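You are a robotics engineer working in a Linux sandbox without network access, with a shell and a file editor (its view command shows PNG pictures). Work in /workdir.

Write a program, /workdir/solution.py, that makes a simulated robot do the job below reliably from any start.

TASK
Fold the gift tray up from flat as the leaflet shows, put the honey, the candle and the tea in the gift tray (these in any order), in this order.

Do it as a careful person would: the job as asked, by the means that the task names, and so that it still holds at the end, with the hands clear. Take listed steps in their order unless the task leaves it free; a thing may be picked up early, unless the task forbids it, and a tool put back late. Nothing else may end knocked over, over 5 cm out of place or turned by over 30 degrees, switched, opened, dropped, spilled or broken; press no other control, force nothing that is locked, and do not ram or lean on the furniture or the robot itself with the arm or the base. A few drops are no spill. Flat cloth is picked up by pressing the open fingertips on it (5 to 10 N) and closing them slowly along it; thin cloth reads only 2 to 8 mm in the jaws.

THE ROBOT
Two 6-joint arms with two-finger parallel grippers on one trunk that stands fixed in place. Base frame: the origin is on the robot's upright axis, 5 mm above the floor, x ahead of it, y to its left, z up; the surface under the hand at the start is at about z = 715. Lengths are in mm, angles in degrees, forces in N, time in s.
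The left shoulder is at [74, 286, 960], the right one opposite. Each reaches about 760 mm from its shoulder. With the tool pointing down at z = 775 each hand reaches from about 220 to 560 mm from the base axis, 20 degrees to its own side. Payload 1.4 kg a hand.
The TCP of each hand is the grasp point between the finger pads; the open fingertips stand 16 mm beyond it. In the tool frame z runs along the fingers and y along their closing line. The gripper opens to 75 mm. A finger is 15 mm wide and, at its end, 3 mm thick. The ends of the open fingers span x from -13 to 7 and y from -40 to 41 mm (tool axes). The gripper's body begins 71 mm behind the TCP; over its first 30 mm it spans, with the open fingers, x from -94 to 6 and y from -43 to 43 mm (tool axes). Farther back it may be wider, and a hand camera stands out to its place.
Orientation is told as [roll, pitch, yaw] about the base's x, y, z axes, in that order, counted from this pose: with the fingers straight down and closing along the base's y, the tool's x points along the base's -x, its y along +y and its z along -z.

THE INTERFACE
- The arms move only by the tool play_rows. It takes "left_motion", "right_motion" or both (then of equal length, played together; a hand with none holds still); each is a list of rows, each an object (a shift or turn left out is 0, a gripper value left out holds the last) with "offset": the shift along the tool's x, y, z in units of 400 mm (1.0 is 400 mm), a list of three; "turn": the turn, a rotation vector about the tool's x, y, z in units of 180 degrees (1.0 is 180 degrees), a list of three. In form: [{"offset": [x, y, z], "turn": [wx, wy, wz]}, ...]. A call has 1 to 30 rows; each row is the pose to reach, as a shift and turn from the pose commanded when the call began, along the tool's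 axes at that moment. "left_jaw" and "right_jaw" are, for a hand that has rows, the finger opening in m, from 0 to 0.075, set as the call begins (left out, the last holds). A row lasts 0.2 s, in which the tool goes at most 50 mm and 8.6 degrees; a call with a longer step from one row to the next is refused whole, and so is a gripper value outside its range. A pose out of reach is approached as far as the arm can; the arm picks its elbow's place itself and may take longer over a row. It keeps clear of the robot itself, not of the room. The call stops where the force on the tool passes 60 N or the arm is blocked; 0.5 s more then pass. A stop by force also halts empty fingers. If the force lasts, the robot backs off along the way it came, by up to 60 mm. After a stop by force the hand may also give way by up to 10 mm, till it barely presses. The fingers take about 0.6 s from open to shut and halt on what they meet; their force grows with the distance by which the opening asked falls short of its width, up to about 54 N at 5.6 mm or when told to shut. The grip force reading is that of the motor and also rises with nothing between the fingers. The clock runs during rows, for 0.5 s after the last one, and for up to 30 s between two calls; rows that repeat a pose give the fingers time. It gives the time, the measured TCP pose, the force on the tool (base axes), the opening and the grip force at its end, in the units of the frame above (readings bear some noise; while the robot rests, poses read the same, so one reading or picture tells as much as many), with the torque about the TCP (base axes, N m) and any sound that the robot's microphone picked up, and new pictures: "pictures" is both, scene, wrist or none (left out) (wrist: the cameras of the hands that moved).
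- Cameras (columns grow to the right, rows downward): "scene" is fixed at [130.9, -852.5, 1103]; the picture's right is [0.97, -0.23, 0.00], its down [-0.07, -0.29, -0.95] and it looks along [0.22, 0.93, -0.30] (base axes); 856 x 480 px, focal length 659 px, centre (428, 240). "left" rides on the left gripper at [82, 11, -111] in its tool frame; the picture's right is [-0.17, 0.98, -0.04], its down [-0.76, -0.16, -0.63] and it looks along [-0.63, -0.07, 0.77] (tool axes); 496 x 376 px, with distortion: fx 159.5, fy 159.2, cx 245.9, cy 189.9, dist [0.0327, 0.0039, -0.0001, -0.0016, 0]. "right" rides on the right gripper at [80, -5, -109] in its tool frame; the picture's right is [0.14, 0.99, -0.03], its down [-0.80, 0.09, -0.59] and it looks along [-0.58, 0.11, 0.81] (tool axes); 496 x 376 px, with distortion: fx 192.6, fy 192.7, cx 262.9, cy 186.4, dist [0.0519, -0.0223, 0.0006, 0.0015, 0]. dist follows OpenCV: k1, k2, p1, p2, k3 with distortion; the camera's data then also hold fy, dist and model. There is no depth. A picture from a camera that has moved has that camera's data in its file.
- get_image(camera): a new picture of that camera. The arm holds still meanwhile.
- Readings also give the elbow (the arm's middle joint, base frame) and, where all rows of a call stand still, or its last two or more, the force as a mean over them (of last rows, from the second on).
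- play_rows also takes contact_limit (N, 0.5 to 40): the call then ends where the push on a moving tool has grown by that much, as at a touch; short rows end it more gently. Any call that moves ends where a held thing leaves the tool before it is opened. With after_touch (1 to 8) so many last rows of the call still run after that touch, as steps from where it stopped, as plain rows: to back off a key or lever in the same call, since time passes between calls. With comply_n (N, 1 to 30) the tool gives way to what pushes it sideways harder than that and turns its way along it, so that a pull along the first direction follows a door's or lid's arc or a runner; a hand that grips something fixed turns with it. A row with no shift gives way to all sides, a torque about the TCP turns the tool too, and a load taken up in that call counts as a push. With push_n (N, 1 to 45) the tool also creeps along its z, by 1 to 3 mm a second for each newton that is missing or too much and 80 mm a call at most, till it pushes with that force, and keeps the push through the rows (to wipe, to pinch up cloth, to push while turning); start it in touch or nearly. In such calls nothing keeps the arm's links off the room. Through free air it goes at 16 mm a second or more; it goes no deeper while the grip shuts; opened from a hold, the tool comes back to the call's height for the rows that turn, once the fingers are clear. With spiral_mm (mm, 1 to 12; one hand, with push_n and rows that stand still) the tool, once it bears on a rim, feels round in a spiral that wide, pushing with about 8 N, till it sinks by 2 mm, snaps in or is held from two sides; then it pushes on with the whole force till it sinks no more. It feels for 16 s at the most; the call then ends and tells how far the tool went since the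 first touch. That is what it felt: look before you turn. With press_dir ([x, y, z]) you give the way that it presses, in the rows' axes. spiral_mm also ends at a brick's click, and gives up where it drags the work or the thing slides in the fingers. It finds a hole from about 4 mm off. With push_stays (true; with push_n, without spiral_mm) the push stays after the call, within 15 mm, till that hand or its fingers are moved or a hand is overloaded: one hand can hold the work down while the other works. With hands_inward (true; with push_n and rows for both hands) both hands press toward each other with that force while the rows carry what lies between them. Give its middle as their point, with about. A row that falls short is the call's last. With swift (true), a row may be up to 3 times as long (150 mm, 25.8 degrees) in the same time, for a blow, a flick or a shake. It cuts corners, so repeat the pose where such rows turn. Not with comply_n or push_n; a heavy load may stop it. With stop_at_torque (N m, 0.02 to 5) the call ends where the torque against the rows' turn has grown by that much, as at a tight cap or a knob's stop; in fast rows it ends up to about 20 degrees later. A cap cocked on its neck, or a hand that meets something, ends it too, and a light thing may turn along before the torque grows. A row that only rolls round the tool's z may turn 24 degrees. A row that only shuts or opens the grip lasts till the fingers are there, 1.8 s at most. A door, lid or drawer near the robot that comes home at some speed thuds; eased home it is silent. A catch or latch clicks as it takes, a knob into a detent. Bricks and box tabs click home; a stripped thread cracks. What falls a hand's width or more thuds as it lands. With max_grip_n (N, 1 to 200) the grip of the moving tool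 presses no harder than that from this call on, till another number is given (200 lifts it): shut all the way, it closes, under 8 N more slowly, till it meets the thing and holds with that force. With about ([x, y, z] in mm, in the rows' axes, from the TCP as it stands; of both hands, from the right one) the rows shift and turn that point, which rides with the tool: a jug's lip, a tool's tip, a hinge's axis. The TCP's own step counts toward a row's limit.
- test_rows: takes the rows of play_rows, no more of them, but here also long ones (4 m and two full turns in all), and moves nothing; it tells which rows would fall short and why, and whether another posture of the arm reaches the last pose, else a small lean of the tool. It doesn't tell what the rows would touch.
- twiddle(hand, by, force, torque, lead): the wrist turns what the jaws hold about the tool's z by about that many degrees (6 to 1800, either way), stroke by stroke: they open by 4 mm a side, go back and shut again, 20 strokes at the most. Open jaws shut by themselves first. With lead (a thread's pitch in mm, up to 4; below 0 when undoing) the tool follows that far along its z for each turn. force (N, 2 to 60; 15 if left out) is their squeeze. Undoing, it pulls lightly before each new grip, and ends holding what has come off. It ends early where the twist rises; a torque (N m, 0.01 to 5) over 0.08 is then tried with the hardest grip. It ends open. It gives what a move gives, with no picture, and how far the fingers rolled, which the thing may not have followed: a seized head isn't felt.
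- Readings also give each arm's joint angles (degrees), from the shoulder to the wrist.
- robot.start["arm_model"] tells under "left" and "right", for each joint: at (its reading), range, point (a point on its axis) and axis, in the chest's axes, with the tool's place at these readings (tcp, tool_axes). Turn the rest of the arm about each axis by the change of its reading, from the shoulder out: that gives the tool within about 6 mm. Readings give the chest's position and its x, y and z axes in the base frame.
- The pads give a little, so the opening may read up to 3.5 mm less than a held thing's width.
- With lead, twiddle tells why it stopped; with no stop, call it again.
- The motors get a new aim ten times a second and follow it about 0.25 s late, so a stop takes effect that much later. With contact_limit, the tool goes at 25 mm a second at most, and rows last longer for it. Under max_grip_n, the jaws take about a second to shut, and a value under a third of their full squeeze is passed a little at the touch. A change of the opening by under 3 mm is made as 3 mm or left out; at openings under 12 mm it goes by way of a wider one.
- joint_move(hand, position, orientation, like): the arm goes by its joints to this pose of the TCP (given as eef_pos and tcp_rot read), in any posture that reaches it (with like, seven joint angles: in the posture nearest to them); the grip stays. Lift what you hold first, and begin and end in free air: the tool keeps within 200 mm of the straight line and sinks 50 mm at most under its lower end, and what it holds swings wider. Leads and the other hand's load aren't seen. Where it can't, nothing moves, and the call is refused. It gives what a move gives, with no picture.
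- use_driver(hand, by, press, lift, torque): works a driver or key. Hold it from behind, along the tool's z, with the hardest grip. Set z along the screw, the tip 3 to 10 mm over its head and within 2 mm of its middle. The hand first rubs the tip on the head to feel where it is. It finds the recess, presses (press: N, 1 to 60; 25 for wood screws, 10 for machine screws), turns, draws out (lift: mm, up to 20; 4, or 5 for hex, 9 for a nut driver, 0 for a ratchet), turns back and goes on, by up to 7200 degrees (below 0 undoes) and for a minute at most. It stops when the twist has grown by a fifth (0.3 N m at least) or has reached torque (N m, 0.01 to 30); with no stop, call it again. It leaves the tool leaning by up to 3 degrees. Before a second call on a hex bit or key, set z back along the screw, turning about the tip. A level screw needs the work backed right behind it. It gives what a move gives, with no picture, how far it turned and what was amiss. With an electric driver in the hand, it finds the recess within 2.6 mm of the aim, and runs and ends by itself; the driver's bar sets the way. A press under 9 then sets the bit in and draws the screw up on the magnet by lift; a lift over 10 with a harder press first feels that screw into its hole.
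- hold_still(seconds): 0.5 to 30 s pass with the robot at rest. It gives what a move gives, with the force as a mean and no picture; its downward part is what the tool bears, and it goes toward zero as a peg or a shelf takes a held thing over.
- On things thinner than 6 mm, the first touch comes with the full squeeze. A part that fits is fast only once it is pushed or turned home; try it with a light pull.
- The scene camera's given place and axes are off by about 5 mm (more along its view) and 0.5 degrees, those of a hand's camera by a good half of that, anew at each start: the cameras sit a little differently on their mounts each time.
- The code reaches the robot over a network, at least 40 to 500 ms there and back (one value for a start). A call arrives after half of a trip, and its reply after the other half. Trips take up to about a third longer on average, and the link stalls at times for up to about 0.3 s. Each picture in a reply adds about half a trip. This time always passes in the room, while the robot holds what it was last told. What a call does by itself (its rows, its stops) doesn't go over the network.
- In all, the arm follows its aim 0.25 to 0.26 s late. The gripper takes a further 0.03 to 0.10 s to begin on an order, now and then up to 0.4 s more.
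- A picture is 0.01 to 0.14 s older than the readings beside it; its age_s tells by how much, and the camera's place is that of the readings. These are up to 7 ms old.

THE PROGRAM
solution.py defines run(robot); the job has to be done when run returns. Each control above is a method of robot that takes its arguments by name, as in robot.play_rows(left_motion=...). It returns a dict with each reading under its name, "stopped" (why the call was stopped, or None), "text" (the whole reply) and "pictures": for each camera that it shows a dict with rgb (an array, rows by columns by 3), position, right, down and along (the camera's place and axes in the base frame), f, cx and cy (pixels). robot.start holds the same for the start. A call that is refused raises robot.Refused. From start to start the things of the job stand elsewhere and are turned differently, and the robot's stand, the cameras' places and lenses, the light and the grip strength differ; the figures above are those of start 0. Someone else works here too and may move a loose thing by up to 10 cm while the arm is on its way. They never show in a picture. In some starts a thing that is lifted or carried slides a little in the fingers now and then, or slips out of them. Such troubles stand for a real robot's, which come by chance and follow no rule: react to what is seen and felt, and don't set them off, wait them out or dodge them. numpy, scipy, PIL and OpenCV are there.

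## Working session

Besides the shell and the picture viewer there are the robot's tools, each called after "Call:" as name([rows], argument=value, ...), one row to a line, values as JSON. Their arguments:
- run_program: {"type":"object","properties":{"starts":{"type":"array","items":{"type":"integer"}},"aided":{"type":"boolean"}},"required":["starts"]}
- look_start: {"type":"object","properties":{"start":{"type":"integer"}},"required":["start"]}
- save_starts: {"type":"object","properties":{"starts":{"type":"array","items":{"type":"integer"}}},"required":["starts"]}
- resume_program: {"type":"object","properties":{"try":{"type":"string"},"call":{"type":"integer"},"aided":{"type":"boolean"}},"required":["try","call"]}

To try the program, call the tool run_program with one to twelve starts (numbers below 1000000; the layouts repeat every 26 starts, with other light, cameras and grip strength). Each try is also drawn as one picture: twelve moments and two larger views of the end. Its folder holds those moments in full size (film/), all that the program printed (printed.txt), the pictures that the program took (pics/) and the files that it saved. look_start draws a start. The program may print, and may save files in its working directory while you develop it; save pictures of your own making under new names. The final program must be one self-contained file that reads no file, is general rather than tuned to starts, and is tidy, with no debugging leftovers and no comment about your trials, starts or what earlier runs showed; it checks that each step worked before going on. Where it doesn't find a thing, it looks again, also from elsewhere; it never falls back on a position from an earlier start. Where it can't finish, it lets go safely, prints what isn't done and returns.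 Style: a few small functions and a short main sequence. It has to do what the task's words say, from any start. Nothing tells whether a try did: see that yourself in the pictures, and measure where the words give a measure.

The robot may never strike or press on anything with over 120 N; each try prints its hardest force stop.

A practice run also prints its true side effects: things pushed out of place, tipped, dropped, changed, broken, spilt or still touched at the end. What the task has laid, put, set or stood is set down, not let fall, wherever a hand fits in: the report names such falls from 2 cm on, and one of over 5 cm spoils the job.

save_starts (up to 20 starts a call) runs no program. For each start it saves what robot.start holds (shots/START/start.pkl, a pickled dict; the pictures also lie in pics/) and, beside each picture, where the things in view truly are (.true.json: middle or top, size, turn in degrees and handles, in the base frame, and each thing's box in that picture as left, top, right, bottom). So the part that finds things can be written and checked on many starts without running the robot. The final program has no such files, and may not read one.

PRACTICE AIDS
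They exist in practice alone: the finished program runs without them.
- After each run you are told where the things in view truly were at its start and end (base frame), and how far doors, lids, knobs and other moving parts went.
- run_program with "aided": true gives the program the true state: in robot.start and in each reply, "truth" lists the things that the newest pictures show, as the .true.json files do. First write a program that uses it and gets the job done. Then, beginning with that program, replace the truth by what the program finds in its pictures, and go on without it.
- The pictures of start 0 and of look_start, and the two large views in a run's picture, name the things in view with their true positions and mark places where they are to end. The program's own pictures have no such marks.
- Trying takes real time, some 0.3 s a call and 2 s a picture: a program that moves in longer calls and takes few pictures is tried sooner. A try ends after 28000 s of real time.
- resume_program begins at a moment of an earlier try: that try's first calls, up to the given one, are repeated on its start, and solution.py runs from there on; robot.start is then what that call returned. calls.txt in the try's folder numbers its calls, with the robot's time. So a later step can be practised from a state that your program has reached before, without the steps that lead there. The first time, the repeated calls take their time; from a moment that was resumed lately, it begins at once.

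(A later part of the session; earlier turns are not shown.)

```bash
cd /workdir && cat src/1_geometry.py src/2_arm.py src/3_model.py
```

```text
"""Fold the gift tray up from flat, then stand the honey, the candle and the tea in it.

Lengths are in mm, angles in degrees and forces in N. A pose is a 4 x 4 matrix in the base frame.
"""
from contextlib import suppress
from functools import partial
from itertools import cycle, islice, product

import cv2
import numpy as np
from numpy.linalg import inv, norm
from scipy.optimize import least_squares
from scipy.spatial.distance import cdist
from scipy.spatial.transform import Rotation


class Setback(Exception):
    """A step did not go as planned: look again and try it anew."""


class GivenUp(Exception):
    """A step has failed too often."""


# ---------------------------------------------------------------- geometry

UP = np.array([0.0, 0.0, 1.0])
FINGERS_DOWN = np.diag([-1.0, 1.0, -1.0])


def sin(angle):
    return np.sin(np.radians(angle))


def cos(angle):
    return np.cos(np.radians(angle))


def bearing(v):
    return np.degrees(np.arctan2(v[1], v[0]))


def pose(shift=(0, 0, 0), turn=(0, 0, 0)):
    """The pose with this origin and this rotation vector."""
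    T = np.eye(4)
    T[:3, :3], T[:3, 3] = cv2.Rodrigues(np.radians(np.array(turn, float)))[0], shift
    return T


def twist(x):
    return pose(x[:3], x[3:6])


def rotvec(T):
    return np.degrees(Rotation.from_matrix(T[:3, :3]).as_rotvec())


def apply(T, points):
    return np.asarray(points, float) @ T[:3, :3].T + T[:3, 3]


def raised(T, height):
    return pose((0, 0, height)) @ T


def distance(A, B):
    return norm(A[:3, 3] - B[:3, 3])


def blend(A, B, s):
    step = inv(A) @ B
    return A @ pose(s * step[:3, 3], s * rotvec(step))


def steps(A, B, mm, degrees):
    return max(1, int(np.ceil(max(distance(A, B) / mm, norm(rotvec(inv(A) @ B)) / degrees))))


def hand(tip, heading, lean=(0, 0)):
    """Fingers down at tip, their sloping side towards heading, the wrist leaning by (x, y) degrees."""
    T = pose(tip, (-lean[1], lean[0], 0)) @ pose(turn=(0, 0, heading))
    T[:3, :3] = T[:3, :3] @ FINGERS_DOWN
    return T


# ---------------------------------------------------------------- the arms

JOINTS = [0, 1, 3, 4, 5, 6]
STIFFNESS = np.radians([80e3, 80e3, 80e3, 10e3, 10e3, 10e3])  # of the motors, N mm a degree
FLEX = np.array([0.12, 0.11, 0.09, 0.1, 0.37, 0.45]) / 1000  # beyond the motors, degrees a N mm
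MOST_GIVE = 170
TIP = pose((1, 0, 16))
# Balls that fill a finger (x, z, radius) and the palm, wrist and camera (x, y, z, radius), from the fingertips.
FINGER = np.array([(4, -2, 2), (3, -14, 2.5), (3, -28, 3.3), (0, -42, 6), (-3, -56, 9), (-6, -70, 12), (-5, -2, 2),
                   (-15, -14, 2.5), (-26, -28, 3.3), (-36, -42, 5), (-50, -56, 6), (-70, -68, 7), (-88, -74, 7)])
PALM = np.array([(x, y, -92, 12) for x in (-85, -58, -32, -5) for y in (-31, 0, 31)]
                + [(-45, 0, z, 31) for z in (-130, -158, -186)] + [(50, 0, -118, 10), (95, 0, -132, 22)])


def forward(side, q):
    """The TCP's pose, the joints' axes and a point on each of them."""
    links = [((60, 300 * side, 960), (0, 0, -side)), ((20.1, 0, 0), (0, 1, 0)), ((0, 0, 264), (0, 1, 0)),
             ((-60, 0, 245), (0, 1, 0)), ((0, 0, 74.4), (-side, 0, 0)), ((0, 0, 0), (0, 0, -side))]
    T, axes, points = np.eye(4), [], []
    for (offset, axis), angle in zip(links, q - np.array([0, 0, 0, 0, 90, 0])):
        T = T @ pose(offset, np.multiply(axis, angle))
        axes.append(T[:3, :3] @ axis)
        points.append(T[:3, 3])
    return T @ pose((44, 0, 166)), np.array(axes), np.array(points)


def inverse(side, T):
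    """The joint angles for a pose of the TCP; out of reach, the elbow comes out straight."""
    wrist = apply(T, (-44, 0, -166)) - (60, 300 * side, 960)
    R = pose(turn=(0, 0, -bearing(wrist))) @ T
    pitch = bearing((R[2, 2], R[0, 2])) % 360
    r, z = norm(wrist[:2]) - 20.1 - 74.4 * sin(pitch), wrist[2] - 74.4 * cos(pitch)
    upper, fore = 264, np.hypot(60, 245)
    bend = np.degrees(np.arccos(np.clip((r * r + z * z - upper ** 2 - fore ** 2) / (2 * upper * fore), -1, 1)))
    shoulder = bearing((z, r)) - bearing((upper + fore * cos(bend), fore * sin(bend)))
    elbow = bend + bearing((245, 60))
    return np.array([-side * bearing(wrist), shoulder, elbow, pitch - shoulder - elbow,
                     90 + side * bearing((norm(R[1, :2]), R[1, 2])), -side * bearing((R[1, 1], R[1, 0]))])


def fingers(width):
    x, z, r = FINGER.T
    return np.vstack([np.c_[x, side * (width / 2 + r), z, r] for side in (1, -1)])


class Key:
    """A pose on a stroke, with the opening there and the push (force, moment) that the fingertips exert.

    jaw is the opening asked for, if less than width. With rest=0 the move flows on into the next key.
    load is the item in the jaws, placed from the fingertips.
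    """

    def __init__(self, T, width=0, push=(0, 0, 0), jaw=None, grip=200, rest=1, speed=60, exact=False, load=None):
        self.T, self.width, self.push, self.load = T, width, np.r_[push, 0.0, 0.0, 0.0][:6], load
        self.jaw, self.grip = width if jaw is None else jaw, grip
        self.rest, self.speed, self.exact = rest, speed, exact


class Arm:
    """One soft arm: takes true fingertip poses and allows for its joints' errors, sag and friction."""

    def __init__(self, robot, name, pair):
        self.robot, self.name, self.pair = robot, name, pair
        self.side = 1 if name == "left" else -1
        self.foot = pose((60, 300 * self.side, 920))
        self.limits = np.array(robot.start["arm_model"][name]["range"])[JOINTS]
        self.limits[2, 0] = 25
        self.error = np.zeros(18)  # of the joints' zeros, the foot's pose and the camera's pose
        self.clicks, self.adrift = 0, True
        self.note(robot.start)
        self.take_up()
        self.mount = inv(self.reading @ TIP) @ camera_pose(robot.start["pictures"][name])

    def note(self, reply):
        turn = Rotation.from_euler("xyz", reply[self.name + "_tcp_rot"], degrees=True).as_rotvec()
        self.reading = pose(reply[self.name + "_eef_pos"], np.degrees(turn)) @ hand((0, 0, 0), 0)
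        self.q = inverse(self.side, self.reading)
        self.width, self.squeeze = reply[self.name + "_gripper_width"], reply[self.name + "_gripper_force"]
        self.reply = reply

    def take_up(self):
        """Take the pose that is read for the one commanded."""
        self.sent, self.goal, self.motor = self.reading, self.q, self.q
        self.sense, self.trim, self.push = np.zeros(6), np.zeros(6), np.zeros(6)

    def anchor(self):
        """Command the pose that is read, so that later rows start from a known pose."""
        reply = self.robot.joint_move(hand=self.name, position=self.reply[self.name + "_eef_pos"],
                                      orientation=self.reply[self.name + "_tcp_rot"],
                                      like=self.reply[self.name + "_joint angles"])
        self.take_up()
        self.note(reply)
        self.adrift = False

    def let_go(self, height):
        """Stop pushing, open unless shut and rise straight up to this height, from wherever a stop has left the hand."""
        width = max(self.width + 16, 64) * (self.width > 1)
        for rise in (0, 1):
            self.anchor()
            with suppress(Setback):
                T = self.target()
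                self.follow([Key(raised(T, rise * max(0, height - T[2, 3])), width)])
        self.anchor()

    def torque(self, q, push, point=TIP):
        """The joints' torques for a push, cut down where the arm would give so far that it counts as blocked."""
        T, axes, points = forward(self.side, q)
        levers = np.cross(axes, (T @ point)[:3, 3] - points)
        torque = levers @ push[:3] + axes @ push[3:]
        return torque * MOST_GIVE / max(MOST_GIVE, norm(np.radians(torque / STIFFNESS) @ levers))

    def sag(self, q):
        return FLEX * self.torque(q, np.array([0, 0, -15, 0, 0, 0]), pose((-35, 0, -130)))

    def stance(self, error):
        return self.foot @ twist(error[6:12]) @ inv(self.foot)

    def tip(self, q, error=None):
        """Where the fingertips truly are when the joints read q."""
        error = self.error if error is None else error
        return self.stance(error) @ forward(self.side, q + error[:6] + self.sag(q))[0] @ TIP

    def eye(self, q, error):
        return self.tip(q, error) @ self.mount @ twist(error[12:])

    def posture(self, T):
        """The true joint angles with the fingertips at T."""
        return inverse(self.side, inv(self.stance(self.error)) @ T @ inv(TIP))

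    def joints(self, T):
        q = self.posture(T) - self.error[:6]
        return q - self.sag(q)

    def strained(self, key):
        """Where the fingertips would go if nothing bore the key's push."""
        q = self.joints(key.T)
        return self.tip(q + self.torque(q, key.push) * (FLEX + 1 / STIFFNESS))

    def margin(self, T):
        q = self.posture(T) - self.error[:6]
        return min((q - self.limits[:, 0]).min(), (self.limits[:, 1] - q).min())

    def target(self):
        return self.tip(self.goal)

    def here(self):
        return self.tip(self.q - FLEX * self.torque(self.q, self.push))

    def bears_on(self, T):
        return self.push.any() and steps(self.target(), T, 15, 8) == 1

    def balls(self, T, width, load=None):
        """Balls that fill the fingers, palm, wrist, camera, wrist motor and forearm, in that order, and the load."""
        _, axes, points = forward(self.side, self.posture(T))
        body = np.vstack([fingers(width), PALM])
        body[:, :3] = apply(T, body[:, :3])
        motor = [(*(points[4] + self.side * axes[4] * s), r) for s, r in ((40, 31), (72, 36))]
        forearm = [(*p, 38) for p in np.linspace(points[3], points[2], 6)]
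        return np.vstack([body, motor, forearm] + [(*p, 0) for p in (apply(T, load.corners()) if load else [])])

    def command(self, q, push):
        """The TCP pose to ask for, so that the joints come to rest at q under this push."""
        torque = self.torque(q, push)
        motor = q + FLEX * torque
        self.sense = np.clip(self.sense + (motor - self.motor) / 0.1, -1, 1)
        self.goal, self.push, self.motor = q, push, motor
        points = forward(self.side, q)[2]
        friction = np.array([0.4, norm((points[4] - points[1])[:2]) / 300, 0.8, 0.7, 0.62, 0.62])
        aim = motor + self.sense * friction + self.trim + torque / STIFFNESS
        return forward(self.side, np.clip(aim, *(self.limits + (1, -1)).T))[0]

    def play(self, track, key=None):
        """Go through a list of (joint angles, push), one row or more for each, with the jaws set as for key."""
        poses = [self.sent]
        for q, push in track:
            A, B = poses[-1], self.command(q, push)
            n = steps(A, B, 48, 8.3)
            poses += [blend(A, B, (i + 1) / n) for i in range(n)]
        for i in range(1, len(poses), 30):
            shifts = inv(self.sent) @ np.array(poses[i:i + 30])
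            call = {self.name + "_motion": [{"offset": (T[:3, 3] / 400).tolist(), "turn": (rotvec(T) / 180).tolist()}
                                            for T in shifts]}
            if key:
                call.update({self.name + "_jaw": float(np.clip(key.jaw, 0, 75)) / 1000, "max_grip_n": key.grip})
            self.note(self.robot.play_rows(**call))
            self.sent = poses[i:i + 30][-1]
            self.clicks += self.reply["text"].count("click")
            if self.reply["stopped"] or "out of reach" in self.reply["text"]:
                return self.halted(track, key)

    def halted(self, track, key):
        """A stop has halted both arms on this track; go on only if it was card that slid off a pad."""
        for arm in self.pair:
            arm.note(self.reply)
            arm.take_up()
            arm.adrift = True
        if "held thing" not in self.reply["text"] or not key or key.load:
            raise Setback(self.reply["stopped"] or "the %s arm fell short of a pose" % self.name)
        self.play(track[1 + np.argmin([norm(q - self.q) for q, _ in track]):], key)

    def follow(self, keys):
        """Move through the keys in straight lines."""
        track, T, push = [], self.target(), self.push
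        for key in keys:
            presses = key.push[2] < -20 <= push[2] or key.jaw < key.width and not key.load
            if presses and (self.here() - self.target())[2, 3] > 14:
                self.adrift = True
                raise Setback("the %s hand is held up above the place where it is to press" % self.name)
            n = steps(T, key.T, key.speed / 5, min(key.speed / 12, 7))
            for i in range(1, n + key.rest + 1):
                share = min(1, i / min(3, n + key.rest))
                track.append((self.joints(blend(T, key.T, min(1, i / n))), push + share * (key.push - push)))
            T, push = key.T, key.push
            if key.rest:
                self.play(track, key)
                track = []
            if key.exact:
                self.settle()

    def close_on(self, key):
        """Close step by step till the fingers hold, and give that setting: in one go they would crush a carton."""
        for jaw in np.arange(self.width - 4, 20, -3.2):
            self.play([(self.goal, self.push)] * 2, Key(key.T, jaw, grip=key.grip))
            if self.squeeze > 0.65 * key.grip or self.width > jaw + 4:
                return jaw
        raise Setback("there is nothing between the fingers")

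    def settle(self):
        """Work off what friction has left between the goal and the reading."""
        for _ in range(3):
            if distance(self.here(), self.target()) > 1.2:
                miss = self.motor - self.q
                short = miss * self.sense > 0
                self.trim = np.clip(self.trim + np.where(short, miss, 0), -1, 1)
                self.sense = np.where(~short & (np.abs(miss) > 0.1), 0.8 * np.sign(miss), self.sense)
                self.play([(self.goal, self.push)] * 2)


# ---------------------------------------------------------------- the things

def crease(angle, reach, z=0):
    """A hinge's frame: y along the crease, the panel lying towards -x."""
    return pose(turn=(0, 0, angle)) @ pose((-reach, 0, z))


class Panel:
    """A piece of the blank: the panel it hangs on, its hinge, its outline and which of its edges are cut."""

    def __init__(self, parent, hinge, outline, cuts):
        self.parent, self.hinge = parent, hinge
        self.corners = np.array([(x, y, z) for x, y in outline for z in (-1.5, 1.5)])
        self.cuts = []
        for i in cuts:
            face = self.corners[2 * i:2 * i + 4]
            normal = np.cross(face[2] - face[0], UP)
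            self.cuts.append((face, normal * np.sign(normal @ (face[0] - self.corners.mean(0)))))


def blank():
    """The panels round the base; the tray's x points to the back wall and its y to the left end."""
    def strip(length, near, far):
        return [(0, near), (-length, far), (-length, -far), (0, -near)]

    ear = np.array([(0, 51.8), (-38, 48.8), (-63.4, 35.5), (-63.4, 5), (0, 2)])
    panels = {wall: Panel(None, crease(angle, 66.5, 1.5), strip(53.5, 100, 100), [1]) for wall, angle in zip(WALLS, (0, 180))}
    for end, s in ENDS.items():
        panels[end + " front ear"] = Panel("front wall", crease(-90 * s, 100), ear * (1, -s), [0, 1, 2])
        panels[end + " back ear"] = Panel("back wall", crease(90 * s, 100), ear * (1, s), [0, 1, 2])
        panels[end + " outer"] = Panel(None, crease(-90 * s, 103.3, 1.5), strip(53, 67.5, 67.5), [0, 2])
        panels[end + " top"] = Panel(end + " outer", crease(0, 53), strip(6.9, 64, 64), [])
        panels[end + " inner"] = Panel(end + " top", crease(0, 6.9), strip(52.2, 64, 61.5), [0, 1, 2])
    return panels


WALLS = ("front wall", "back wall")
ENDS = {"left": 1, "right": -1}
PANELS = blank()
BASE = np.array(list(product((-66.5, 66.5), (-103.3, 103.3), (3,))))
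SLOT = np.array(list(product((21, 49), (95, 99.5), (3,))))
HALF_HEART = np.array([(x, y, 3) for x, y in [(13.5, 0), (18.1, 5.4), (20.3, 10), (20.4, 16), (16.5, 23.7),
                                              (11.6, 26.9), (5.9, 27.9), (-2, 25.3), (-10.4, 18.4), (-28.3, 0)]])


def family(name):
    """A panel and all that hang on it."""
    return [name] + [m for n, panel in PANELS.items() if panel.parent == name for m in family(n)]


class Solid:
    """A box about the origin of T; radius rounds it out sideways, so that a thin one is a cylinder."""

    def __init__(self, T, half, radius=0):
        self.T, self.half, self.radius = T, np.array(half, float), radius

    def moved(self, T):
        return Solid(T, self.half, self.radius)

    def footing(self):
        """The level frame under its middle; its y axis is level however it lies."""
        return pose((*self.T[:2, 3], self.corners()[:, 2].min()), (0, 0, bearing(self.T[:3, 1]) - 90))

    def postures(self, footing):
        """The ways it may lie there, upright first."""
        turned = [self.moved(pose(turn=turn)) for turn in ((0, 0, 0), (0, 90, 0))]
        turned += [] if self.radius else [Solid(np.eye(4), self.half[[0, 2, 1]])]
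        return [solid.moved(footing @ inv(solid.footing()) @ solid.T) for solid in turned]

    def gap(self, balls):
        def outside(d):
            return norm(np.maximum(d, 0), axis=1) + np.minimum(d.max(1), 0)

        d = np.abs((balls[:, :3] - self.T[:3, 3]) @ self.T[:3, :3]) - self.half
        return (outside(np.c_[outside(d[:, :2]) - self.radius, d[:, 2]]) - balls[:, 3]).min()

    def corners(self):
        """The corners, and points between them all round the sides."""
        angles = np.arange(9, 360, 18)
        ring = np.c_[cos(angles), sin(angles), 0 * angles]
        ring *= self.radius + self.half / np.abs(ring).max(1, keepdims=True)
        return apply(self.T, np.vstack(np.linspace(ring + UP * self.half, ring - UP * self.half, 4)))


def box_round(T, points):
    return Solid(T @ pose((points.min(0) + points.max(0)) / 2), np.ptp(points, axis=0) / 2)


TRUNK = Solid(pose((-19, 0, 825)), (181, 434, 31))  # the cross beam that carries the arms


class Tray:
    """The pose of the base and the angle of each crease. facing tells which way round the printed heart lies."""

    def __init__(self, T, angles=None, facing=1):
        self.T, self.angles, self.facing = T, angles or dict.fromkeys(PANELS, 0.0), facing

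    def moved(self, T):
        return Tray(T, dict(self.angles), self.facing)

    def bent(self, angles):
        return Tray(self.T, {**self.angles, **angles}, self.facing)

    def standing(self):
        return [wall for wall in WALLS if self.angles[wall] > 52]

    def curl(self, name):
        """How far a panel is bent; an end flap counts with all its three creases."""
        return sum(self.angles[n] for n in PANELS if n == name or n in family(name) and "ear" not in n)

    def hinge(self, name):
        return self.frame(PANELS[name].parent) @ PANELS[name].hinge

    def frame(self, name):
        return self.T if name is None else self.hinge(name) @ pose(turn=(0, self.angles[name], 0))

    def rim(self, names=PANELS):
        """Points along the edges of the named panels."""
        return np.vstack([apply(self.frame(n), np.vstack(np.linspace(PANELS[n].corners[:-2:2], PANELS[n].corners[2::2], 9)))
                          for n in names])

    def solids(self, skip=(), above=8):
        frames = [(self.frame(name), panel.corners) for name, panel in PANELS.items() if name not in skip]
        return [box_round(T, P) for T, P in frames if apply(T, P)[:, 2].max() > self.T[2, 3] + above]

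    def shapes(self, eye):
        """(convex patch, how red it is) as seen from eye, from the lowest to the highest."""
        shapes = [(BASE, 1)] + [(HALF_HEART * (self.facing, s, 1), 0) for s in (1, -1)]
        shapes += [(SLOT * (a, b, 1), 0.3) for a, b in product((1, -1), repeat=2)]
        shapes = [(apply(self.T, P), value) for P, value in shapes]
        frames = [(self.frame(name), panel) for name, panel in PANELS.items()]
        for T, panel in sorted(frames, key=lambda f: apply(f[0], f[1].corners)[:, 2].max()):
            shapes.append((apply(T, panel.corners), 1))
            seen_from = (eye - T[:3, 3]) @ T[:3, :3]
            shapes += [(apply(T, face), 0) for face, normal in panel.cuts if normal @ (seen_from - face[0]) > 0]
        return shapes
```

```bash
cd /workdir && cat src/4_vision.py src/5_bench.py
```

```text
# ---------------------------------------------------------------- seeing

CELL = 5
GRID = np.dstack(np.mgrid[50:900:CELL, -700:700:CELL])
JAR, CARTON = Solid(np.eye(4), (0, 0, 33), 23), Solid(np.eye(4), (27.5, 20, 37.5))


def camera_pose(picture):
    T = pose(picture["position"])
    T[:3, :3] = Rotation.from_matrix(np.transpose([picture[k] for k in ("right", "down", "along")])).as_matrix()
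    return T


def blur(image, sigma):
    return cv2.GaussianBlur(np.float32(image), (0, 0), sigma)


def ramp(value, low, high):
    return np.clip((value - low) / (high - low), 0, 1)


def redness(rgb):
    r, g, b = cv2.split(rgb)
    return (r - g - 0.7 * np.maximum(g - b, 0)) / (r + 80)


def greenness(rgb):
    r, g, b = cv2.split(rgb)
    return (g - np.maximum(r, b)) / (g + 80)


class View:
    """An undistorted picture from the pose T. covers hide parts of it; the patches tops are mostly table and card."""

    def __init__(self, picture, T, covers, tops):
        self.T = T
        self.K = np.array([[picture["f"], 0, picture["cx"] - 0.5],
                           [0, picture.get("fy", picture["f"]), picture["cy"] - 0.5], [0, 0, 1]])
        rgb = np.float32(picture["rgb"])
        rgb = cv2.undistort(np.dstack([rgb, np.ones_like(rgb[..., 0])]), self.K, np.float64(picture.get("dist", [0] * 5)))
        self.rgb, self.size = rgb[..., :3], np.array(rgb.shape[1::-1])
        self.hidden = np.maximum(rgb[..., 3] < 0.99, self.draw([(P, 1) for P in covers]))
        self.sort_colours(tops)

    def sort_colours(self, tops):
        """Balance the colours so that the table is grey, then rate each pixel from 0 to 1 for each colour."""
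        top = self.draw([(P, 1) for P in tops]) > self.hidden
        top |= top.sum() < 2000
        red = redness(self.rgb)
        table = top & (red < max(0.6 * np.percentile(red[top], 90), np.percentile(red[top], 10), 0.17))
        self.balanced = self.rgb * np.float32(65 / (1 + np.median(self.rgb[table], axis=0)))
        r, g, b = cv2.split(self.balanced)
        red = redness(self.balanced)
        self.red = ramp(red / np.median(np.r_[red[top & (red > 0.1)], [0.25] * 200]), 0.2, 0.8)
        self.green = ramp(greenness(self.rgb), 0.04, 0.1)
        self.yellow = ramp(((r + g) / 2 - b) / (g + 80), 0.12, 0.26) * (1 - self.red) * (1 - self.green)
        self.bright = ramp(g, 90, 125) * (1 - self.red)

    def colour_of(self, item):
        """The round items are yellow and the box is green."""
        return self.yellow if item.radius else self.green

    def pixels(self, P):
        return (P / np.maximum(P[..., 2:], 1)) @ self.K[:2].T

    def draw(self, shapes, scale=1):
        """Paint (convex body, value) pairs as the camera would see them, at 1 / scale of its size."""
        size, M = self.size // scale, inv(self.T)
        canvas = np.zeros(3 * size[::-1], np.uint8)
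        for points, value in shapes:
            P = apply(M, points)
            if P[:, 2].min() < 5:
                a, b = P[P[:, 2] >= 5][:, None], P[P[:, 2] < 5]
                P = np.vstack([a[:, 0], *(a + (b - a) * (a[..., 2:] - 5) / (a[..., 2:] - b[:, 2:]))])
            if len(P):
                corners = np.int32((self.pixels(P) + 0.5) * 24 / scale - 3.5)
                cv2.fillConvexPoly(canvas, cv2.convexHull(corners), int(255 * value), shift=3)
        return cv2.resize(canvas, size.tolist(), interpolation=cv2.INTER_AREA) / np.float32(255)

    def shows(self, points):
        """How far each point is in sight, from 0 to 1."""
        uv = np.float32(np.clip(self.pixels(apply(inv(self.T), points)), -9, 9999))
        return cv2.remap(np.float32(1 - self.hidden), uv[None], None, cv2.INTER_LINEAR)[0]

    def overhead(self, image, z):
        """The image laid out on the level z of the grid, and where that is in sight."""
        P = apply(inv(self.T), np.dstack([GRID, np.full(GRID.shape[:2], z)]))
        seen = np.float32(np.dstack([image * (1 - self.hidden), 1 - self.hidden]))
        return cv2.remap(seen, np.float32(np.clip(self.pixels(P), -9, 9999)), None, cv2.INTER_LINEAR)


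class Evidence:
    """What a view says about where a thing shows: not where it is hidden, nor where look-alikes are."""

    def __init__(self, view, seen, hidden, alike, maybe=0):
        self.view = view
        low = seen * (1 - view.hidden) * (1 - view.draw([(P, 1) for P in alike]))
        high = np.minimum(1, seen + maybe + view.hidden + view.draw([(P, 1) for P in hidden]))
        self.bounds = {s: [blur(cv2.resize(np.float32(b), (view.size // s).tolist(), interpolation=cv2.INTER_AREA), 1)
                           for b in (low, high)] for s in (1, 2, 4, 8)}

    def miss(self, shapes, scale):
        drawn = blur(self.view.draw(shapes, scale), 1)
        return (drawn - np.clip(drawn, *self.bounds[scale])).ravel()


def refine(miss, spread, scales):
    """The changes (mm or degrees, expected within spread) that make miss(changes, scale) least, coarse to fine."""
    x, prior = np.zeros(len(spread)), 6 / np.square(spread)
    for scale in scales:
        for _ in range(6):
            J = np.array([miss(x + d, scale) - miss(x - d, scale) for d in np.eye(len(x)) * scale / 2]) / scale
            step = np.linalg.solve(J @ J.T + np.diag(prior), J @ miss(x, scale) + prior * x)
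            x -= step
            if np.abs(step).max() < 0.25 * scale:
                break
    return x


def tray_miss(evidence, tray, scale):
    return evidence.miss(tray.shapes(evidence.view.T[:3, 3]), scale)


def best_tray(evidence, trays, scale):
    return min(trays, key=lambda tray: norm(tray_miss(evidence, tray, scale)))


def fit_tray(evidence, tray, spread, creases, scales):
    """Fit the tray's pose and the creases, each given with its spread."""
    def changed(x):
        return tray.moved(tray.T @ twist(x)).bent({n: tray.angles[n] + d for n, d in zip(creases, x[6:])})

    return changed(refine(lambda x, s: tray_miss(evidence, changed(x), s), [*spread, *creases.values()], scales))


def seek_creases(evidence, tray, name):
    """The likeliest angles of a panel that has been worked on and of those that hang on it."""
    if "outer" in name:
        grid = product(range(0, 101, 10), range(0, 91, 15), (0, 30, 60, 90, 110))
    elif "ear" in name:
        grid = product(range(-50, 125, 4))
    else:  # a hard crease bends a wall's ears back
        grid = [(a, b, b) for a in range(0, 105, 4) for b in range(0, -49 if a > 75 else -1, -8)]
    return best_tray(evidence, (tray.bent(dict(zip(family(name), angles))) for angles in grid), 2)


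def seek_tray(evidence, tray, reach, swivel):
    """The tray's likeliest place within this shift and turn."""
    shifts, turns = np.arange(-reach, reach + 1, 30), np.arange(-swivel, swivel + 1, 15)
    return best_tray(evidence, (tray.moved(tray.T @ pose((x, y, 0), (0, 0, a)))
                                for x, y, a in product(shifts, shifts, turns)), 8)


def misfit(view, shapes, miss):
    """The share of a thing's image and its near surround that disagrees with the picture."""
    drawn = view.draw(shapes, 2)
    in_sight = 1 - cv2.resize(np.float32(view.hidden), drawn.shape[::-1])
    return np.square(miss)[blur(drawn, 3).ravel() > 0.02].sum() / (1 + (drawn * in_sight).sum())


def tray_misfit(evidence, tray):
    return misfit(evidence.view, tray.shapes(evidence.view.T[:3, 3]), tray_miss(evidence, tray, 2))


def level(T):
    return pose(T[:3, 3], (0, 0, bearing(T[:3, 0])))


def mean_map(views, colour, heights):
    """How much of the colour the views show, on average, over each cell of the grid."""
    total = sum(view.overhead(colour(view), z) for view in views for z in heights) / len(heights)
    return total[..., 0] / (total[..., 1] + 0.5)


def find_leaflet(views, tray):
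    """The leaflet as a slab that leans back from its foot, the bright edge behind the tray."""
    card = [(Solid(tray.T, (120, 215, 0), 35).corners(), 1)]
    paper = mean_map(views, lambda view: view.bright + view.red * (1 - view.draw(card)), [tray.T[2, 3]])
    found = []
    for angle in range(-60, 61, 2):
        F = pose(tray.T[:3, 3], (0, 0, angle))
        P = apply(F, np.stack(np.mgrid[90:330:CELL, -550:550:CELL, 0:1], -1)[:, :, 0])
        turned = cv2.remap(np.float32(paper), np.float32(P[..., 1::-1] - GRID[0, 0, ::-1]) / CELL, None, cv2.INTER_LINEAR)
        strip, side = cv2.blur(turned, (420 // CELL, 3)), cv2.blur(turned, (5, 9))
        ends = np.roll(side, 39, 1) + np.roll(side, -39, 1) - np.roll(side, 46, 1) - np.roll(side, -46, 1)
        score = (np.roll(strip, -2, 0) - np.roll(strip, 2, 0) + 0.2 * np.roll(ends, -5, 0))[4:-6, 50:-50]
        found.append((score.max(), angle, *P[4:-6, 50:-50].reshape(-1, 3)[score.argmax()]))
    _, angle, *foot = max(found)
    return Solid(pose(foot, (0, 0, angle)) @ pose(turn=(0, 36.7, 0)) @ pose((1, 0, 146)), (10, 218, 152))


def look_alikes(item, others):
    return [thing.corners() for thing in others if thing.radius and item.radius]


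def item_evidence(view, item, others):
    """An item shows its colour, or is bright where it is labelled or gleams."""
    return Evidence(view, view.colour_of(item), [thing.corners() for thing in others], look_alikes(item, others), view.bright)


def item_miss(evidence, item, scale):
    """All of the colour has to lie on the item and all of its top has to show it; its sides may be labelled or dark."""
    P = item.corners()
    whole, top = (evidence.miss([(points, 1)], scale) for points in (P, P[P[:, 2] > P[:, 2].max() - 5]))
    return np.minimum(whole, 0.3 * whole) + 0.7 * np.maximum(top, 0)


def fit_item(evidences, item, loose):
    """Fit an item's place and turn, and if loose the size of a standing one; gives the item and its misfit."""
    def changed(x):
        grown = np.r_[x, 0, 0, 0][3:6] / 2
        T = footing @ pose((x[0], x[1], grown[2]), (0, 0, 3 * x[2])) @ inv(footing) @ item.T
        return Solid(T, item.half + UP * grown, item.radius + grown[0]) if item.radius else Solid(T, item.half + grown)

    def miss(x, scale):
        return np.concatenate([item_miss(e, changed(x), scale) for e in evidences]) / len(evidences) ** 0.5

    footing = item.footing()
    item = changed(refine(miss, (30, 30, 10, 2, 0.7, 3)[:6 if loose else 3], (4, 2, 1)))
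    return item, np.median([misfit(e.view, [(item.corners(), 1)], item_miss(e, item, 2)) for e in evidences])


def plainness(views, item):
    """The share of an item that shows its own colour in these views."""
    masks = [view.draw([(item.corners(), 1)]) * (1 - view.hidden) for view in views]
    return sum((mask * view.colour_of(item)).sum() for mask, view in zip(masks, views)) / sum(mask.sum() for mask in masks)


def find_item(views, model, others, tray, limit):
    """An item like model that is none of the others and misfits by less than limit, or None.

    A new one stands upright and is of unknown size; one that has been seen before may lie on its side.
    """
    def colour(view):
        return view.colour_of(model) * (1 - view.draw([(P, 1) for P in look_alikes(model, others)]))

    def error(guess, scale=2):
        return sum(norm(item_miss(e, guess, scale)) ** 2 for e in evidences)

    def fitted(posture, foot):
        for _ in range(2):
            guess = min((model.postures(pose(foot, (0, 0, a)))[posture] for a in range(0, 180, 20)), key=error)
            fit = fit_item(evidences, guess, new)
            foot = fit[0].footing()[:3, 3]
        return fit

    z, new = tray.T[2, 3], model in (JAR, CARTON)
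    votes = mean_map(views, colour, z + np.array([20, 40, 55]))
    score = (blur(votes, 2) - 2 * blur(votes, 14)) * (norm(GRID, axis=2) < 850)
    for _ in range(4):
        cell = np.unravel_index(score.argmax(), score.shape)
        body = model.postures(pose((*GRID[cell], z)))[0].corners()
        evidences = [item_evidence(view, model, others) for view in views if view.shows(body).mean() > 0.6]
        if score[cell] > (0.2 if new else 0.08) and evidences:
            fits = [fitted(posture, (*GRID[cell], z)) for posture in range(1 if new else 2 if model.radius else 3)]
            item, share = min(fits, key=lambda fit: error(fit[0], 1))
            if share < limit and np.abs(item.half - model.half).max() * new < 10 and abs(item.radius - model.radius) < 6:
                return item
        score[norm(GRID - GRID[cell], axis=2) < 50] = 0
    return None


# ---------------------------------------------------------------- the workplace

CUBE = np.array(list(product((1, -1), repeat=3)))
TIGHT = 0.25  # a clearance under this is worth some trouble to avoid


def rest_pose(arm):
    return hand((290, 345 * arm.side, 930), 0)


def towards_foot(arm, T, lean):
    """A lean of the wrist towards the arm's own foot, which lengthens the reach."""
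    way = (arm.foot - T)[:2, 3]
    return lean * way / norm(way)


class Bench:
    """The robot and what it knows of the things on the table."""

    def __init__(self, robot):
        self.robot, self.arms = robot, []
        self.arms += [Arm(robot, name, self.arms) for name in ENDS]
        self.tray, self.things = Tray(pose((380, 0, 720))), {}
        self.tabs = {end + " outer": 0 for end in ENDS}  # how many have clicked into their slots
        self.astray = {}  # items that are no longer where they were last seen
        self.vague = set(GRIPS)  # items that have been seen from afar only
        self.unseen = None  # the arm and panel of a stroke whose outcome has not been looked at
        self.failed = []  # (arm, stroke) that have not worked
        self.brink = None  # an upright plane behind which there surely is table

    def other(self, arm):
        return self.arms[arm is self.arms[0]]

    def clearance(self, arm, keys, tray, skip, rival):
        """How safely the arm passes these keys: 0 is barely, 1 is with ease. skip names what it may touch."""
        first = -1 if keys[-1].push.any() else 0  # a holding hand is in place before the other one comes
        aims = [(arm.strained(key), key.width) for key in keys[first:] if key.push.any()]
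        score = min([arm.margin(key.T) for key in keys] + [arm.margin(T) + 5 for T, _ in aims]) / 8
        if score < 0:
            return score - 5
        passed = [arm.balls(key.T, key.width, key.load) for key in keys]
        A, B = np.vstack(passed[first:] + [arm.balls(*aim) for aim in aims]), np.vstack(passed)
        scores = [1, score, (TRUNK.gap(A) - 12) / 20, ((B[:, 2] - B[:, 3])[B[:, 3] > 4].min() - tray.T[2, 3]) / 8,
                  ((cdist(A[:, :3], rival[:, :3]) - A[:, 3:] - rival[:, 3]).min() - 10) / 20]
        scores += [(thing.gap(B) - 2) / (30 if name in self.vague else 15)
                   for name, thing in self.things.items() if name not in skip]
        self.why = scores + [min([9] + [(panel.gap(B) + 3) / 8 for panel in tray.solids(skip)])]
        return min(self.why)

    def choose(self, options, tray, skip=(), rival=None):
        """The best of (cost, arm, stroke) as (clearance, arm, stroke); a stroke gives the keys for a tray.

        The other arm is taken to be at rest unless rival gives its balls.
        """
        best, choice = -np.inf, None
        resting = {self.other(arm): arm.balls(rest_pose(arm), 0) for arm in self.arms}
        for cost, arm, stroke in sorted(options, key=lambda option: option[0]):
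            if 1 - cost <= best:
                break
            clearance = self.clearance(arm, stroke(tray), tray, skip, resting[arm] if rival is None else rival)
            failures = sum(a is arm and s.func is stroke.func and str(s.args) == str(stroke.args) for a, s in self.failed)
            merit = clearance - cost - 0.3 * (clearance < TIGHT) - (clearance < 0) - 0.3 * min(failures, 3)
            if merit > best:
                best, choice = merit, (clearance, arm, stroke)
        return choice

    def travel(self, arm, key, skip=()):
        """Go to the key by the joints, by a higher way if the straight one is tight."""
        def track(*stops):
            path = []
            for a, b in zip(stops, stops[1:]):
                n = 1 + int(np.abs((b - a) / (3.5, 3.5, 4, 4, 4, 6)).max())
                path += list(np.linspace(a, b, n + 1)[1:])
            return path[:-1] + [end + share * (([start] + path)[-2] - end) for share in (0.4, 0.1, 0, 0)]

        def higher(q, angle):
            return np.clip(q + (0, -angle, 0, angle, 0, 0), arm.limits[:, 0] + 5, arm.limits[:, 1] - 5)

        def ease(path):
            return self.clearance(arm, [Key(arm.tip(q), key.width, load=key.load) for q in path], self.tray, skip, rival)

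        start, end, other = arm.goal, arm.joints(key.T), self.other(arm)
        rival, home = other.balls(other.target(), other.width), arm.joints(rest_pose(arm))
        routes = [track(start, end)] + [track(start, higher(start, a), *via, higher(end, a), end)
                                        for via in ([], [home]) for a in (8, 16, 26)]
        enough = min(0.8, ease([start, end]) - 0.1)
        route = next((r for r in routes if ease(r) >= enough), None) or max(routes, key=ease)
        arm.trim = np.zeros(6)
        arm.play([(q, np.zeros(6)) for q in route], key)

    def release(self, arm):
        """Take the hand off the tray if it is holding it down."""
        if arm.push.any():
            self.send_home(self.other(arm))
            arm.follow([Key(arm.target()), Key(raised(arm.target(), 90), speed=100)])

    def send_home(self, arm):
        if steps(arm.target(), rest_pose(arm), 20, 10) > 1:
            self.travel(arm, Key(rest_pose(arm), arm.width * (arm.width > 1)))

    def park(self, arm):
        self.release(arm)
        self.send_home(arm)

    def recover(self):
        """After a stop: let go, rise clear and take up a known pose again, the working hand before the holding one."""
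        for arm in sorted(self.arms, key=lambda arm: arm not in (self.unseen or ())) * 2:
            if arm.adrift or self.unseen and not arm.push.any() and arm.here()[2, 3] < self.tray.T[2, 3] + 70:
                arm.let_go(self.tray.T[2, 3] + 110)

    def view(self, camera, picture=None, near=None, load=None):
        """What a camera sees now (or saw in picture), with the hands and their load masked."""
        picture = picture or self.robot.get_image(camera=camera)["pictures"][camera]
        T, covers = camera_pose(picture), [TRUNK.corners()]
        for arm in self.arms:
            B = arm.balls(arm.here(), arm.width, load if arm.name == camera else None)
            P = B[:, None, :3] + (1.1 * B[:, None, 3:] + 1.5) * (CUBE @ arm.here()[:3, :3].T)
            parts = np.split(P, (13, 26, 38, 41, 43, 45, 51))
            if arm.name == camera:
                T = arm.eye(arm.q, arm.error)
                del parts[4]
            covers += [np.vstack(part) for part in parts if len(part)]
        return View(picture, T, covers, self.tops(near))

    def tops(self, near=None):
        """Where the table is to be expected: round the tray, or round the item near."""
        if near:
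            return [Solid(pose((*near.T[:2, 3], self.tray.T[2, 3])), (0, 0, 0), 130).corners()]
        return [Solid(self.tray.T, (140, 290, 0)).corners()]

    def tray_evidence(self, view):
        bodies = [thing.corners() for thing in self.things.values()]
        return Evidence(view, view.red, bodies, bodies, ramp(blur(view.yellow + view.green, 3), 0.5, 0.7))

    def hover(self, arm, point, height, heading=0, lean=(0, 0)):
        """Bring the arm's camera over a point, as nearly as it can at this height, heading and lean."""
        def stroke(turn, tilt, extra, _):
            T = hand(point, heading + turn, lean + towards_foot(arm, pose(point), tilt))
            return [Key(raised(pose((*towards_foot(arm, T, 2.5 * tilt), 0)) @ T, height + extra))]

        other = self.other(arm)
        options = [(abs(turn) / 150 + tilt / 80 + extra / 250, arm, partial(stroke, turn, tilt, extra))
                   for turn, tilt, extra in product((0, 25, -25, 50, -50), (0, 10, 20, 30, 45), (0, 40, 90))]
        self.release(arm)
        clearance, _, best = self.choose(options, self.tray, (), other.balls(other.target(), other.width))
        if clearance < 0:
            raise Setback("there is no room for the %s hand to look" % arm.name)
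        self.travel(arm, best(self.tray)[0])
```

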